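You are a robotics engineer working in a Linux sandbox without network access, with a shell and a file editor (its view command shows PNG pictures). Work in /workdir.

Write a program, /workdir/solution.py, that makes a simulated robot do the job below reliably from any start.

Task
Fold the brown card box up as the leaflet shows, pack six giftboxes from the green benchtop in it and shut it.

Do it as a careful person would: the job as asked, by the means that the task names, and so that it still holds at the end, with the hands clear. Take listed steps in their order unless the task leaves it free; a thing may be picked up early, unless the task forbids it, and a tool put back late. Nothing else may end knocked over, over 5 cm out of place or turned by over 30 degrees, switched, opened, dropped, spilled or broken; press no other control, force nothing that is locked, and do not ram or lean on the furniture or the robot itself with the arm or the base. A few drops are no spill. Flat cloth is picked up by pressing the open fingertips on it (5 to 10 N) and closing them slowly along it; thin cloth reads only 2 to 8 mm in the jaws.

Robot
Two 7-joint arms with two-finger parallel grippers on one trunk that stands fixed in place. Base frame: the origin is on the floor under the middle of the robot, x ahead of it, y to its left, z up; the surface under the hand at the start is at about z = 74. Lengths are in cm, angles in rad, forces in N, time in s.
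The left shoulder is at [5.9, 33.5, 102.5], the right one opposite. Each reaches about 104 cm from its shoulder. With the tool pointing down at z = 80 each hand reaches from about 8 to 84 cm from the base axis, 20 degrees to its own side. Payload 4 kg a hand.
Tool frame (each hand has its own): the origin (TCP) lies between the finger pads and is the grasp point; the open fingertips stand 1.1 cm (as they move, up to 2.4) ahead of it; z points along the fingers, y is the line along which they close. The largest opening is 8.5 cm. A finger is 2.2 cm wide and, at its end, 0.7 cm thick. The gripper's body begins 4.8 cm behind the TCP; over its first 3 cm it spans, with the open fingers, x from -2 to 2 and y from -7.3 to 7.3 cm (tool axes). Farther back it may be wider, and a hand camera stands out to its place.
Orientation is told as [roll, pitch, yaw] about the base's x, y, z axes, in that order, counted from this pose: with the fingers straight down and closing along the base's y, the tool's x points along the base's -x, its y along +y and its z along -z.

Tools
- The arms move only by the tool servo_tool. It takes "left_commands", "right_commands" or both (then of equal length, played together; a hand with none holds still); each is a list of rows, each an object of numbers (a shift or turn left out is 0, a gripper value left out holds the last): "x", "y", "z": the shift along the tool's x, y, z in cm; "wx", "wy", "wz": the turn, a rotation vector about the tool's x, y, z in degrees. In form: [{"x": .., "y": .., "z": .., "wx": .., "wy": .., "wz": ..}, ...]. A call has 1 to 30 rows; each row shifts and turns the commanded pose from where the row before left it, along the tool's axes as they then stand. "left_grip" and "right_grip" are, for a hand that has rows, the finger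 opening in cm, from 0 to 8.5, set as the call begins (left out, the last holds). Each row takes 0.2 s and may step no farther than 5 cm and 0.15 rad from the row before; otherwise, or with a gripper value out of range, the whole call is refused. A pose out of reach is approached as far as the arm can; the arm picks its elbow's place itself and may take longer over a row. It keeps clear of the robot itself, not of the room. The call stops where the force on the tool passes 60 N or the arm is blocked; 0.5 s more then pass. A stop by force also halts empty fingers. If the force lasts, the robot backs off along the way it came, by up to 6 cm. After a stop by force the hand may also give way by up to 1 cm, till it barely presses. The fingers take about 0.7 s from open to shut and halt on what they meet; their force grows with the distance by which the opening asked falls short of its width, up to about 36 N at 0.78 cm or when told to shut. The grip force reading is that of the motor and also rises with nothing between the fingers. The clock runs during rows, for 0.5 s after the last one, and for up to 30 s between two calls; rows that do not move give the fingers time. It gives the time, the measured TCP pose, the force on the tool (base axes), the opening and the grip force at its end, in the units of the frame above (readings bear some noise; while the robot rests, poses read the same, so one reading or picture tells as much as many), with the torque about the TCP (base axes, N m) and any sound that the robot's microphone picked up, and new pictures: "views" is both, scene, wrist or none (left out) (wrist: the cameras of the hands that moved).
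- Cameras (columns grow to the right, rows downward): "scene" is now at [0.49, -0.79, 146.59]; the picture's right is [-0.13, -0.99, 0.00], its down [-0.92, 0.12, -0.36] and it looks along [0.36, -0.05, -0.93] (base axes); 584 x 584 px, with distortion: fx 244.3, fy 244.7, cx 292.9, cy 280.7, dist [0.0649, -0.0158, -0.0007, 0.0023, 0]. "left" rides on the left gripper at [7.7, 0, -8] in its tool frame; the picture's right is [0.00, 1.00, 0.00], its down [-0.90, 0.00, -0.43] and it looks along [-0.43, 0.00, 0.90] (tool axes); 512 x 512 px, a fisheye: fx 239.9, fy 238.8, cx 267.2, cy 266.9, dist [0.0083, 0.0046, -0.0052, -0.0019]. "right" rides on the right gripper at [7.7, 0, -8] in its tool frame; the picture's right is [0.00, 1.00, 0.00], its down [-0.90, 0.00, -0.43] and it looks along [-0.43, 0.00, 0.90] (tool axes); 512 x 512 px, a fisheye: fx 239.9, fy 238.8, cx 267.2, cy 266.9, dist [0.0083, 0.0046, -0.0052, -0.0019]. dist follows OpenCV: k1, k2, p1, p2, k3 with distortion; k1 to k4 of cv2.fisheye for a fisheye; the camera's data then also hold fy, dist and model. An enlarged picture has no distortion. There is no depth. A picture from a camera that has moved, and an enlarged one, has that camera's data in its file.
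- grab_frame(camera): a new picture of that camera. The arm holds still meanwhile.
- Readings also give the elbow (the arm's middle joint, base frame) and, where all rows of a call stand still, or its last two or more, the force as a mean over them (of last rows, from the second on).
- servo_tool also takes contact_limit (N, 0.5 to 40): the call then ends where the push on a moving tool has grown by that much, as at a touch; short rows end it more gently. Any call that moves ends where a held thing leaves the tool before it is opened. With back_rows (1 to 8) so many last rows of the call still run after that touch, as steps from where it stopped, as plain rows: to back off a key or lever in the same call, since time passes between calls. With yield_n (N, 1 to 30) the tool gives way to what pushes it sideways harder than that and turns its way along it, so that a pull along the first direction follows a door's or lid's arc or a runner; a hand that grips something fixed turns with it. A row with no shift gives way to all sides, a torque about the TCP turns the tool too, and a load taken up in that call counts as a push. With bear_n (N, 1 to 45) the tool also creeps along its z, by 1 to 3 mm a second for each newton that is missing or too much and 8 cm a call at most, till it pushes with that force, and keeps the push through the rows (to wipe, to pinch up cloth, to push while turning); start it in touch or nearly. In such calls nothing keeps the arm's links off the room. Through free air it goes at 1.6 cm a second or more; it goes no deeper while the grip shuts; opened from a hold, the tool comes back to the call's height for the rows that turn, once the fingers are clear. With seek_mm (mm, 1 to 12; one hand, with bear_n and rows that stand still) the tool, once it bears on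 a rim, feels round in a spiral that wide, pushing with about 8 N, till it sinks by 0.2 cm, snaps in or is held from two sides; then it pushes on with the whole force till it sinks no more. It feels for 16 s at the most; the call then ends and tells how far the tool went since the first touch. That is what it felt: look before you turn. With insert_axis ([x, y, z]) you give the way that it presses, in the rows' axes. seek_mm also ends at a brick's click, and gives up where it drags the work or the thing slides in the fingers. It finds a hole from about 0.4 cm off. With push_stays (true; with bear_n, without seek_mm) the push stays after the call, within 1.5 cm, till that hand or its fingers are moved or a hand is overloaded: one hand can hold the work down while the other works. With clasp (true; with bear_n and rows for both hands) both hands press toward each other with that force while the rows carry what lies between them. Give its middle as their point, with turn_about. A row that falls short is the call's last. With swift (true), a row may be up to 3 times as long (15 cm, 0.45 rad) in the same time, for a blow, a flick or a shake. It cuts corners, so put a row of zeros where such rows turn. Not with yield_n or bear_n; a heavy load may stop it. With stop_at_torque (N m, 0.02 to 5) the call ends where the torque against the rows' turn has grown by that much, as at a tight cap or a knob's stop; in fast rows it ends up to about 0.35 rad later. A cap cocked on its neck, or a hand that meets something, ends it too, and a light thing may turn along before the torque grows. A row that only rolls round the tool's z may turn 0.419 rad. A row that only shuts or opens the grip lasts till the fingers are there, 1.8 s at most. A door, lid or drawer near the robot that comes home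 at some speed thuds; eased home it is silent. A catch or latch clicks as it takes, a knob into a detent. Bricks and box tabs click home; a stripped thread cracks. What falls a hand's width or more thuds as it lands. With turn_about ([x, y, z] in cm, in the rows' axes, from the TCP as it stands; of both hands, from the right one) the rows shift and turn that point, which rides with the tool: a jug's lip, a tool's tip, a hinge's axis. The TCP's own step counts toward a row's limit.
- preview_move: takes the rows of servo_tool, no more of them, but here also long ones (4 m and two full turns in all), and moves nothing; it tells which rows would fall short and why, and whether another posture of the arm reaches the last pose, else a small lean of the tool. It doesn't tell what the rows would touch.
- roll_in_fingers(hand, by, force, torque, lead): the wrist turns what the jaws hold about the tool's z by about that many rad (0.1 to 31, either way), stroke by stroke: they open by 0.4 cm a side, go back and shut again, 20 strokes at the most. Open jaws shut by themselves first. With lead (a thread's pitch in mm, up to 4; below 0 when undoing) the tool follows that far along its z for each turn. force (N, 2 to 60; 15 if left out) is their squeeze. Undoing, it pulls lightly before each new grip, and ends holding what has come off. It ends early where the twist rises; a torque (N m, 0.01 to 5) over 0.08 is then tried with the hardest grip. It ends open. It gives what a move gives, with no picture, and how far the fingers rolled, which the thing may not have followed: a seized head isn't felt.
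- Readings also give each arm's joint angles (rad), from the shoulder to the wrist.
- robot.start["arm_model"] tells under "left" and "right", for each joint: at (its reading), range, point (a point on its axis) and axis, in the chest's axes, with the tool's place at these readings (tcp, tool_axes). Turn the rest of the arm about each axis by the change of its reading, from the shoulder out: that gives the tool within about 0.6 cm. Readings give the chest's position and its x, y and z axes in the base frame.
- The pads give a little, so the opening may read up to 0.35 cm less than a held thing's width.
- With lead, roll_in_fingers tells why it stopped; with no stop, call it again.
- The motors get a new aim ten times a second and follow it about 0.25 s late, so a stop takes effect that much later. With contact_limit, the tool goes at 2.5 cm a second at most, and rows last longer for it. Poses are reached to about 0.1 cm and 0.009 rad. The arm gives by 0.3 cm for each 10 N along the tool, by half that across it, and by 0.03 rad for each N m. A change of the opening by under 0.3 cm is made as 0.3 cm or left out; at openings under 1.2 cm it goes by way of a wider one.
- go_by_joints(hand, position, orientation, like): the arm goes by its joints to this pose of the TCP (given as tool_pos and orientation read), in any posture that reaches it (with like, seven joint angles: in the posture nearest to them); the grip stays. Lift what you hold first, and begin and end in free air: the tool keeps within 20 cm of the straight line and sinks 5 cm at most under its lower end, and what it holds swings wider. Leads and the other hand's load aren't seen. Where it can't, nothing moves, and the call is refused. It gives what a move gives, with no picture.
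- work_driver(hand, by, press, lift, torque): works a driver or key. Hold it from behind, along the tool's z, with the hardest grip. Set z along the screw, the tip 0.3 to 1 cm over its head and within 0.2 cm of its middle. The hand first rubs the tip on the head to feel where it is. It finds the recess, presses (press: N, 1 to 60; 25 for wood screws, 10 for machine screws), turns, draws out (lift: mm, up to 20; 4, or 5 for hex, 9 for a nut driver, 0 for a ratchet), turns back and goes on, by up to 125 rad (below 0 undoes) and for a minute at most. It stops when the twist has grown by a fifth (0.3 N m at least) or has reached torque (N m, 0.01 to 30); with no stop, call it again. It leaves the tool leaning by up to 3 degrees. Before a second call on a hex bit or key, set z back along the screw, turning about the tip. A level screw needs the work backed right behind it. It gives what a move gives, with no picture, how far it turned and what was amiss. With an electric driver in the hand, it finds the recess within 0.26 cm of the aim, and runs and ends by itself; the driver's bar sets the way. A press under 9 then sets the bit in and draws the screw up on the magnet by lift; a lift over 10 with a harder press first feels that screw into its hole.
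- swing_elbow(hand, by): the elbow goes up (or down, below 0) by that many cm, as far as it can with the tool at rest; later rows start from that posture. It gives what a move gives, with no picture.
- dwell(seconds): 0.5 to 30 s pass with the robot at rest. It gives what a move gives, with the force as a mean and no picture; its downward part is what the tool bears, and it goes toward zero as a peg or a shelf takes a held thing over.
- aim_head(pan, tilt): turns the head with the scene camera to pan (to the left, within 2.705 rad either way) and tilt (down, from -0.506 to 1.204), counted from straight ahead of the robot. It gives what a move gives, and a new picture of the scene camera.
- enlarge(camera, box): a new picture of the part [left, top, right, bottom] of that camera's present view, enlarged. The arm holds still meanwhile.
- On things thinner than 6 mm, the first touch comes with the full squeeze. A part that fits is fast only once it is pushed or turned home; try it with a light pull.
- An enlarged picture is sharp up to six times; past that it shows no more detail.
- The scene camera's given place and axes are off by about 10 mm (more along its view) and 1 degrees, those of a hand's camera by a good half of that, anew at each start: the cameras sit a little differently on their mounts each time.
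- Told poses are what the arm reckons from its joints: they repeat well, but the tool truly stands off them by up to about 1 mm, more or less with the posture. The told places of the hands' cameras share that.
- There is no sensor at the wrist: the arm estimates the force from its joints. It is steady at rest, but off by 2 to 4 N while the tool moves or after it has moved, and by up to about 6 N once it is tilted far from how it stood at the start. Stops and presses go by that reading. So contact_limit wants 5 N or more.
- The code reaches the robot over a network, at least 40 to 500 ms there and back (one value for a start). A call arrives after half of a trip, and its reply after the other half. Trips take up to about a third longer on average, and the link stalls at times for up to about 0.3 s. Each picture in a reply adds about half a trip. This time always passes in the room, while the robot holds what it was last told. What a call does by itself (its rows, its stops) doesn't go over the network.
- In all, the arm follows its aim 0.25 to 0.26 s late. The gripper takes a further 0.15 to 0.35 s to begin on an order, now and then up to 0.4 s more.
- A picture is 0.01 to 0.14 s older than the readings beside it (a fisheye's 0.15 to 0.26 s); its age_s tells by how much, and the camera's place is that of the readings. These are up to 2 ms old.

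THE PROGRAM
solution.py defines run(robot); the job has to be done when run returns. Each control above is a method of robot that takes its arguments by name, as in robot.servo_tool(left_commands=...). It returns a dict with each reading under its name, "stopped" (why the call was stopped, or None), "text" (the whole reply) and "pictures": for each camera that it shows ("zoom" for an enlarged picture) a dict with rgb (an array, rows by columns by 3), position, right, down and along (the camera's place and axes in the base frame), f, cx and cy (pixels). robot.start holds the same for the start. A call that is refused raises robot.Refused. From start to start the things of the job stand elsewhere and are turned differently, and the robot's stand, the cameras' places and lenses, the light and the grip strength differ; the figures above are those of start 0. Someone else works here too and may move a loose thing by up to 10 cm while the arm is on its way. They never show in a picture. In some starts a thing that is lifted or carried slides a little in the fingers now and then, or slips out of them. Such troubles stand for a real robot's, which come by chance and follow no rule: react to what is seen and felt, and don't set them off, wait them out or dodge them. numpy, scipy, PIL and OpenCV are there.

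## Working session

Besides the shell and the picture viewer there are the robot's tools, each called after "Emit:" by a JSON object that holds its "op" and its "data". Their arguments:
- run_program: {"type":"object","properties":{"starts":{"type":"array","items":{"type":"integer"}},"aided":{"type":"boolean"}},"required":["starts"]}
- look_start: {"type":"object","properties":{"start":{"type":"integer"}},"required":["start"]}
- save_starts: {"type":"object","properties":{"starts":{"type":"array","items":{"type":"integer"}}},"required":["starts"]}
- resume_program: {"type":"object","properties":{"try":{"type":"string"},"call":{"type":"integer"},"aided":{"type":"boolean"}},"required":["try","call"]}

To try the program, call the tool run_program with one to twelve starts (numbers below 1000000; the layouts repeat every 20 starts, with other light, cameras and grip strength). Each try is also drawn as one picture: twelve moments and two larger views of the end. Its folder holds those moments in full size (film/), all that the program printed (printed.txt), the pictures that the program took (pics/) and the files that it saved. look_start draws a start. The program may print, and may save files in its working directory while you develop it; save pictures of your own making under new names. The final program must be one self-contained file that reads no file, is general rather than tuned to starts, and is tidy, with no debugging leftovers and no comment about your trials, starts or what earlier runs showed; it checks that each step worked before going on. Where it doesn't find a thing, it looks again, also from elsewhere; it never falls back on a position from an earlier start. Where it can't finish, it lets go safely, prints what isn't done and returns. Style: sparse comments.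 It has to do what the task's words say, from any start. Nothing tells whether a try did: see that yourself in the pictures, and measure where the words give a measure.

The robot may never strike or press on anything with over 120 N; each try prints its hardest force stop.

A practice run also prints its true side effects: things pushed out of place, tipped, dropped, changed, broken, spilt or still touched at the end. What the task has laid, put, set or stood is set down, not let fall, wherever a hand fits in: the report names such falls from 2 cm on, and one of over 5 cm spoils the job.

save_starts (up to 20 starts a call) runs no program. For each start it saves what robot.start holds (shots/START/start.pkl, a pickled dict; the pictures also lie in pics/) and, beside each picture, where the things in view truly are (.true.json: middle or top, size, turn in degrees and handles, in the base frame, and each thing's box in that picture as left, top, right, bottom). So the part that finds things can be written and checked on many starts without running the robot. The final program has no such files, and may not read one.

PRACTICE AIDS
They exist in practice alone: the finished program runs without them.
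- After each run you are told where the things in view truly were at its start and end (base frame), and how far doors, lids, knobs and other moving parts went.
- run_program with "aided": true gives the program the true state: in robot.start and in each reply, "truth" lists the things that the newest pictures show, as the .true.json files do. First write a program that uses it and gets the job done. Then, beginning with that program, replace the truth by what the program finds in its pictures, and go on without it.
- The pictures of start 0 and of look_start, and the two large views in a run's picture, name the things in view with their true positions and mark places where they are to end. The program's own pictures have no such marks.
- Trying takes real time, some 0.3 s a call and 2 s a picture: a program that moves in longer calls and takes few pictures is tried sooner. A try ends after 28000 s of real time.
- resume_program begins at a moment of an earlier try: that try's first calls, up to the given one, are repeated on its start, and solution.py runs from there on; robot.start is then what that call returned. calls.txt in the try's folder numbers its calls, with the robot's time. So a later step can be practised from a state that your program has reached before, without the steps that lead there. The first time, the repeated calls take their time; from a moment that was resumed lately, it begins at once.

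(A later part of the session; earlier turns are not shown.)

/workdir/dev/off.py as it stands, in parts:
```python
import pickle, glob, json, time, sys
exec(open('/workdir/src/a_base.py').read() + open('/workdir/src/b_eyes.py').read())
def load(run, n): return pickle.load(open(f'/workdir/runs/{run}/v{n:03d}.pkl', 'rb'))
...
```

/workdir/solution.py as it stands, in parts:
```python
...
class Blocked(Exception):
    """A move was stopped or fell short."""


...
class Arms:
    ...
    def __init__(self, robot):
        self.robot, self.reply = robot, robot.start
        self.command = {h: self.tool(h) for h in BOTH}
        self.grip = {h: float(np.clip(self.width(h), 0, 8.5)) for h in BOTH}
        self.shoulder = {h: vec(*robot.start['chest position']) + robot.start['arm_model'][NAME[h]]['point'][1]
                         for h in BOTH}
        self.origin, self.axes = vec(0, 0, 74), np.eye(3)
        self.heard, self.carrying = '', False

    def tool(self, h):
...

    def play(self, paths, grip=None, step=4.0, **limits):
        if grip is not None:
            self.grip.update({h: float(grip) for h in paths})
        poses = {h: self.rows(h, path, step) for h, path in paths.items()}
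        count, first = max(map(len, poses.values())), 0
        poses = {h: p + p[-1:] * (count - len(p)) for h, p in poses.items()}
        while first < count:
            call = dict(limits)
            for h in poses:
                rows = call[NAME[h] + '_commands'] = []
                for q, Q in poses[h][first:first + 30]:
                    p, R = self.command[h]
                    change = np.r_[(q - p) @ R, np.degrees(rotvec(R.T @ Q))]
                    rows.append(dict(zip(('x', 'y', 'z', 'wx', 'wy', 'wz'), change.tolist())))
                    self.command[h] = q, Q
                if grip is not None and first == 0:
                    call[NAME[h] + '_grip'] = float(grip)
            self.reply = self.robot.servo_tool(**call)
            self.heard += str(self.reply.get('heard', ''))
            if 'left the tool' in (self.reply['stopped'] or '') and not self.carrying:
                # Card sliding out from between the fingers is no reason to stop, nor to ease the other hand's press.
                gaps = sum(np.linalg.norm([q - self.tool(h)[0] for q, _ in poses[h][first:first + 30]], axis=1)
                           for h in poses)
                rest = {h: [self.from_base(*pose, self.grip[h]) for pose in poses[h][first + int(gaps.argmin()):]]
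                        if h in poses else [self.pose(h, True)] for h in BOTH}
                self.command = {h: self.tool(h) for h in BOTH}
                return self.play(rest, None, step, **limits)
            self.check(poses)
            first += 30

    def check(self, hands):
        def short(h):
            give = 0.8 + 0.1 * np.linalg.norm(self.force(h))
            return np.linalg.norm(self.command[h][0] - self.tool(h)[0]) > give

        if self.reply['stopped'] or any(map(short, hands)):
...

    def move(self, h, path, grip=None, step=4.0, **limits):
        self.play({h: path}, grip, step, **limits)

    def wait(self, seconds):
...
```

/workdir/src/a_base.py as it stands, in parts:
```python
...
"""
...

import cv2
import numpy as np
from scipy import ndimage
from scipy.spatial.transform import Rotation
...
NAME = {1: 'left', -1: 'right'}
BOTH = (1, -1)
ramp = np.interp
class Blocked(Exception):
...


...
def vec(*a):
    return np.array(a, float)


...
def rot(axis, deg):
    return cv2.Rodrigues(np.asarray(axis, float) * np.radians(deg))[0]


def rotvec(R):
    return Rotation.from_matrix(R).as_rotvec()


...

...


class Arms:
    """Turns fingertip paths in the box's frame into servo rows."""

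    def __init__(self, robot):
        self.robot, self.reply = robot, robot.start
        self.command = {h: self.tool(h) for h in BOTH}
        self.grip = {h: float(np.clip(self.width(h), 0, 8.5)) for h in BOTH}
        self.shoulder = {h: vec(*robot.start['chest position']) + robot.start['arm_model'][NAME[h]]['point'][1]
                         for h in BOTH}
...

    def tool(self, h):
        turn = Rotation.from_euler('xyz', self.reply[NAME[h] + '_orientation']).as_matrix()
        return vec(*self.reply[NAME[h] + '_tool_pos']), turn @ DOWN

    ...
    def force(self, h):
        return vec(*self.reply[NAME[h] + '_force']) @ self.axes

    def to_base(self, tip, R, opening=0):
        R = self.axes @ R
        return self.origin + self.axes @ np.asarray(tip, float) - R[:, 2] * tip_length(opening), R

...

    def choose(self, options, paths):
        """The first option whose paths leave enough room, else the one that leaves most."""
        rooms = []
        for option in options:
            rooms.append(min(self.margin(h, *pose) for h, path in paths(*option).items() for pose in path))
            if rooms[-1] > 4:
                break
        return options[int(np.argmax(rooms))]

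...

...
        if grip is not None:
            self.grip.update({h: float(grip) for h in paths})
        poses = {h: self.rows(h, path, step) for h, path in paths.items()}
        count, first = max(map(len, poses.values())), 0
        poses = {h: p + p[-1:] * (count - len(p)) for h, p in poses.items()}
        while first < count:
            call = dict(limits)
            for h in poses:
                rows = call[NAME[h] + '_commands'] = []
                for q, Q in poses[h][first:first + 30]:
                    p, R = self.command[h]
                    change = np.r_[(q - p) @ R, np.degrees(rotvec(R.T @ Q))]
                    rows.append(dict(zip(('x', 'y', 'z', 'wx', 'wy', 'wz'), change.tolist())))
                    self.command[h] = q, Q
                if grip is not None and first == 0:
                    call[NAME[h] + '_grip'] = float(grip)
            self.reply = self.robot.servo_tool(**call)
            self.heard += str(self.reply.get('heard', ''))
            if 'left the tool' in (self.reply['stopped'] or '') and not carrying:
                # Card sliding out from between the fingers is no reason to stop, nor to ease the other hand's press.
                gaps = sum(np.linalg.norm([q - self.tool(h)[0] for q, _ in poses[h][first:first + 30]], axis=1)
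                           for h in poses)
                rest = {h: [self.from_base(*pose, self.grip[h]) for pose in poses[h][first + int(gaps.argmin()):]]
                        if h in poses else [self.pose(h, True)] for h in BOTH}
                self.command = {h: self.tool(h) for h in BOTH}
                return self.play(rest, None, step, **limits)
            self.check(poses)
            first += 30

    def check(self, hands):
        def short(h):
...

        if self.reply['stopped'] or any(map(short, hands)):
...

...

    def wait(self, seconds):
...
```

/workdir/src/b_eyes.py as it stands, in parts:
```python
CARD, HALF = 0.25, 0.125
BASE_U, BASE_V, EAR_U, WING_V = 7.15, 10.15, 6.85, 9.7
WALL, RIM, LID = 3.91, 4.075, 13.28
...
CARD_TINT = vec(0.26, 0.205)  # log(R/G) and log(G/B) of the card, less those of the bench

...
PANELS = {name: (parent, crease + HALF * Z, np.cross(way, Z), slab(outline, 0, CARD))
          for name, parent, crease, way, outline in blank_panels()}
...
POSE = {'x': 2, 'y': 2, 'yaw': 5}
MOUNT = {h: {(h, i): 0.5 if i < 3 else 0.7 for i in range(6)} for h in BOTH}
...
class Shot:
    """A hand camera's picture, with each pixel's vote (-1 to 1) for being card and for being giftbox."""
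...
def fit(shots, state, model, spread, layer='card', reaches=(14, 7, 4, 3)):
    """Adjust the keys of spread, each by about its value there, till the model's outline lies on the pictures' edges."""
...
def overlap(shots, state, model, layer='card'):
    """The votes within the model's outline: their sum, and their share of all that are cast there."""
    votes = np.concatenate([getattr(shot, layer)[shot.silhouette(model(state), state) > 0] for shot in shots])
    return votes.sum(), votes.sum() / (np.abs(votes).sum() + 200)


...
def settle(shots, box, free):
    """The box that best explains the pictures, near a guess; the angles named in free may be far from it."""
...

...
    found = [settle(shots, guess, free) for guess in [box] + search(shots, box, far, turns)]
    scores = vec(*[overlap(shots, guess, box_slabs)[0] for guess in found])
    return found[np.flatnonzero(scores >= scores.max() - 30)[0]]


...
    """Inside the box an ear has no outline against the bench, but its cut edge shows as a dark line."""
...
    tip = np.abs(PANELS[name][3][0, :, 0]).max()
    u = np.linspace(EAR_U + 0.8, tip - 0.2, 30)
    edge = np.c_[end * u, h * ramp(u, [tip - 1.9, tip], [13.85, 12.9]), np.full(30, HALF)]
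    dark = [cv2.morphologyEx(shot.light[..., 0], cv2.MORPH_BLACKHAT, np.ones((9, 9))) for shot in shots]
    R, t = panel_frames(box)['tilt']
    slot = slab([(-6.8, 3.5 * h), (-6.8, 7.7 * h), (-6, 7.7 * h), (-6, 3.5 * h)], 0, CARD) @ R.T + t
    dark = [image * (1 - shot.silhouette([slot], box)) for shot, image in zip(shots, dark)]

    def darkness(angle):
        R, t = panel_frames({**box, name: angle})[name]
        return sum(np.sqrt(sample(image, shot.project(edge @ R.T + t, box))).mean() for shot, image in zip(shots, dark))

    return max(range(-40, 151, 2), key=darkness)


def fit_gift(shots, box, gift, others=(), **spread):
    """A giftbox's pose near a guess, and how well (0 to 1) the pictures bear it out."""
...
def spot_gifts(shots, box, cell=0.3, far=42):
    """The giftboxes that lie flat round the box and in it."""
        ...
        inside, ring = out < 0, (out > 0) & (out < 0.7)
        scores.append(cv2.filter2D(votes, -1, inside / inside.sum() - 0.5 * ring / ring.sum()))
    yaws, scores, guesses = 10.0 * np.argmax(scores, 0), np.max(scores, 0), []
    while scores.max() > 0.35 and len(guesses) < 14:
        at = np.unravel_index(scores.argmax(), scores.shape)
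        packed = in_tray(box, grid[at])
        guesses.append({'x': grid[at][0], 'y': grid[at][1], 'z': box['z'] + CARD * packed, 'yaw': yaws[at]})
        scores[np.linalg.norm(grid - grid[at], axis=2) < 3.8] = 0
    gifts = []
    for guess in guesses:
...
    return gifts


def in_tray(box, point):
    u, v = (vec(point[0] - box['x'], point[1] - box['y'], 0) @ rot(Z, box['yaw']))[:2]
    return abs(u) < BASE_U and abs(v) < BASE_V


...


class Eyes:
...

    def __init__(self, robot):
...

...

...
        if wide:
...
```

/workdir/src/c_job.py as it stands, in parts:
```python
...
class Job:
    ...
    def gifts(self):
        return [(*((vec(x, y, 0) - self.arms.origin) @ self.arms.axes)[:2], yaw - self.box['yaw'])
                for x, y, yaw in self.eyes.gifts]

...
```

```bash
cd /workdir/src && cp c_job.py ../dev/c_job_v1.py && python3 - <<'E'
s = open('a_base.py').read()
s = s.replace('''import cv2
import numpy as np
''', '''from contextlib import suppress
from functools import partial

import cv2
import numpy as np
''')
s = s.replace('''    """A move was stopped or fell short."""''', '''    """A move was stopped, fell short or missed; the step can be tried again."""''')
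s = s.replace('''        self.origin, self.axes = vec(0, 0, 74), np.eye(3)
        self.heard, self.carrying = '', False
''', '''        self.origin, self.axes, self.heard = vec(0, 0, 0), np.eye(3), ''
''')
s = s.replace('def play(self, paths, grip=None, step=4.0, **limits):', 'def play(self, paths, grip=None, step=4.0, carrying=False, **limits):')
s = s.replace("and not self.carrying:", "and not carrying:")
s = s.replace('''            give = 0.8 + 0.1 * np.linalg.norm(self.force(h))
            return np.linalg.norm(self.command[h][0] - self.tool(h)[0]) > give
''', '''            (p, R), (q, Q) = self.command[h], self.tool(h)
            return (np.linalg.norm(p - q) > 0.8 + 0.1 * np.linalg.norm(self.force(h))
                    or np.linalg.norm(rotvec(R.T @ Q)) > 0.12)
''')
s = s.replace('''    def move(self, h, path, grip=None, step=4.0, **limits):
        self.play({h: path}, grip, step, **limits)
''', '''    def move(self, h, path, grip=None, step=4.0, **options):
        self.play({h: path}, grip, step, **options)
''')
s = s.replace('''class Arms:
''', '''def hand_room(tip, R, opening, points):
    """Room between points and the fingers, their links, the wrist and the camera; below 0 where they meet."""
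    local = (points - tip) @ R
    local[:, 1] = np.abs(local[:, 1])
    parts = (((-1.1, -1, -4.3), (1.1, opening / 2 + 1.3, 0)), ((-2.2, -9, -10), (2.2, 6.3, -4.3)),
             ((-4.7, -9, -30), (4.7, 4.7, -10)), ((0, -9, -14), (10.5, 3.5, -7.5)))
    return min(np.maximum(low - local, local - high).max(1).min() for low, high in parts)


class Arms:
''')
s = s.replace('''    def choose(self, options, paths):''', '''    def roll_room(self, h, tip, R):
        """Degrees that the wrist can still roll, with the elbow swung out."""
        p, R = self.to_base(tip, R)
        out = p - 31 * R[:, 2] - self.shoulder[h]
        swing = ramp(np.linalg.norm(out), [40, 70], [55, 15])
        return h * np.degrees(np.arctan2(R[1, 1] * out[1] * -1 - R[0, 1] * out[0], 1)) + swing

    def choose(self, options, paths):''') if False else s
open('a_base.py', 'w').write(s)

s = open('b_eyes.py').read()
i = s.index('    gifts = []\n    for guess in guesses:')
s = s[:i] + '''    gifts = []
    for guess in guesses:
        shot = max(shots, key=lambda s: overlap([s], {**box, **guess}, gift_slabs, 'red')[0])
        gift, filled, rim = fit_gift([shot], box, guess, [g for g in guesses if g is not guess])
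        if filled > 0.35 and rim > 0.3:
            gifts.append(gift)
    return gifts


def in_tray(box, point):
    u, v = (vec(point[0] - box['x'], point[1] - box['y'], 0) @ rot(Z, box['yaw']))[:2]
    return abs(u) < BASE_U and abs(v) < BASE_V


def apart(a, b, per_degree=0.0):
    return np.hypot(a['x'] - b['x'], a['y'] - b['y']) + per_degree * abs(a['yaw'] - b['yaw'])


class Eyes:
    """Keeps track of the box's pose and crease angles, of the cameras' mounts and of the giftboxes."""

    def __init__(self, robot):
        self.robot, self.gifts = robot, []
        self.shots = [Shot(h, robot.start['pictures'][NAME[h]]) for h in BOTH]
        self.box = dict.fromkeys(['yaw', *PANELS, *MOUNT[1], *MOUNT[-1]], 0.0)
        x, y, _ = np.mean([robot.start[NAME[h] + '_tool_pos'] for h in BOTH], 0)
        self.box.update(x=x, y=y, z=BENCH)

    def grab(self):
        self.shots = [Shot(h, self.robot.grab_frame(camera=NAME[h])['pictures'][NAME[h]]) for h in BOTH]
        return self.shots

    def track(self, free=(), wide=False):
        """Find the box in the last pictures, and measure the angles named in free; tells whether it was found."""
        ears = [name for name in free if name.endswith('ear')]
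        free = [name for name in free if name not in ears]
        box = settle(self.shots, self.box, free)
        if wide:
            box = locate(self.shots, self.box, free, 27, range(-48, 49, 6))
        elif apart(box, self.box, 0.2) > 1 or overlap(self.shots, box, box_slabs)[1] < 0.88:
            box = locate(self.shots, self.box, free, 12, range(-30, 31, 5))
        if overlap(self.shots, box, box_slabs)[1] < 0.55:
            return False
        for name in ears:
            box[name] = ear_angle([s for s in self.shots if name.startswith(NAME[s.hand])], box, name)
        self.box.update(box)
        return True

    def calibrate(self, shots, **spread):
        """Fit the cameras' mounts to several views of the flat blank; tells whether all the views agree."""
        box = fit(shots, self.box, box_slabs, {**POSE, **MOUNT[1], **MOUNT[-1], **spread})
        agreed = all(overlap([shot], box, box_slabs)[1] > 0.85 for shot in shots)
        if agreed:
            self.box.update(box)
        return agreed

    def find_gifts(self):
        """Those seen now, and those seen before whose places on the bench may be hidden."""
        seen = spot_gifts(self.shots, self.box)
        hidden = [g for g in self.gifts if g['z'] < self.box['z'] + HALF and all(apart(g, s) > 3 for s in seen)]
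        hidden.sort(key=lambda g: -overlap(self.shots, {**self.box, **g}, gift_slabs, 'red')[1])
        self.gifts = seen + hidden[:max(GIFTS - len(seen), 0)]
        return seen

    def forget(self, gift):
        self.gifts = [g for g in self.gifts if apart(g, gift) > 2]
'''
s = s.replace("GIFT, GIFT_HEIGHT = 4.2, 1.6\n", "GIFTS, GIFT, GIFT_HEIGHT = 6, 4.2, 1.6\nBENCH = 74.0  # roughly; it is measured before the work begins\n")
s = s.replace("def locate(shots, box, free, far=12, turns=range(-30, 31, 5)):", "def locate(shots, box, free, far, turns):")
s = s.replace('''def ear_angle(shots, box, h, end):''', '''def ear_angle(shots, box, name):''')
s = s.replace('''    name = NAME[h] + (' back ear' if end > 0 else ' front ear')
    tip = np.abs(PANELS[name][3][0, :, 0]).max()
''', '''    end, h = np.sign(PANELS[name][3][0, 0, :2])
    tip = np.abs(PANELS[name][3][0, :, 0]).max()
''')
open('b_eyes.py', 'w').write(s)
E
grep -n "roll_room" a_base.py; sed -n '/^def spot_gifts/,/^def in_tray/p' b_eyes.py | tail -20
```

```text
    for yaw in range(0, 90, 10):
        out = np.abs(patch @ rot(Z, yaw)[:2, :2]).max(2) - GIFT / 2
        inside, ring = out < 0, (out > 0) & (out < 0.7)
        scores.append(cv2.filter2D(votes, -1, inside / inside.sum() - 0.5 * ring / ring.sum()))
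    yaws, scores, guesses = 10.0 * np.argmax(scores, 0), np.max(scores, 0), []
    while scores.max() > 0.35 and len(guesses) < 14:
        at = np.unravel_index(scores.argmax(), scores.shape)
        packed = in_tray(box, grid[at])
        guesses.append({'x': grid[at][0], 'y': grid[at][1], 'z': box['z'] + CARD * packed, 'yaw': yaws[at]})
        scores[np.linalg.norm(grid - grid[at], axis=2) < 3.8] = 0
    gifts = []
    for guess in guesses:
        shot = max(shots, key=lambda s: overlap([s], {**box, **guess}, gift_slabs, 'red')[0])
        gift, filled, rim = fit_gift([shot], box, guess, [g for g in guesses if g is not guess])
        if filled > 0.35 and rim > 0.3:
            gifts.append(gift)
    return gifts


def in_tray(box, point):
```

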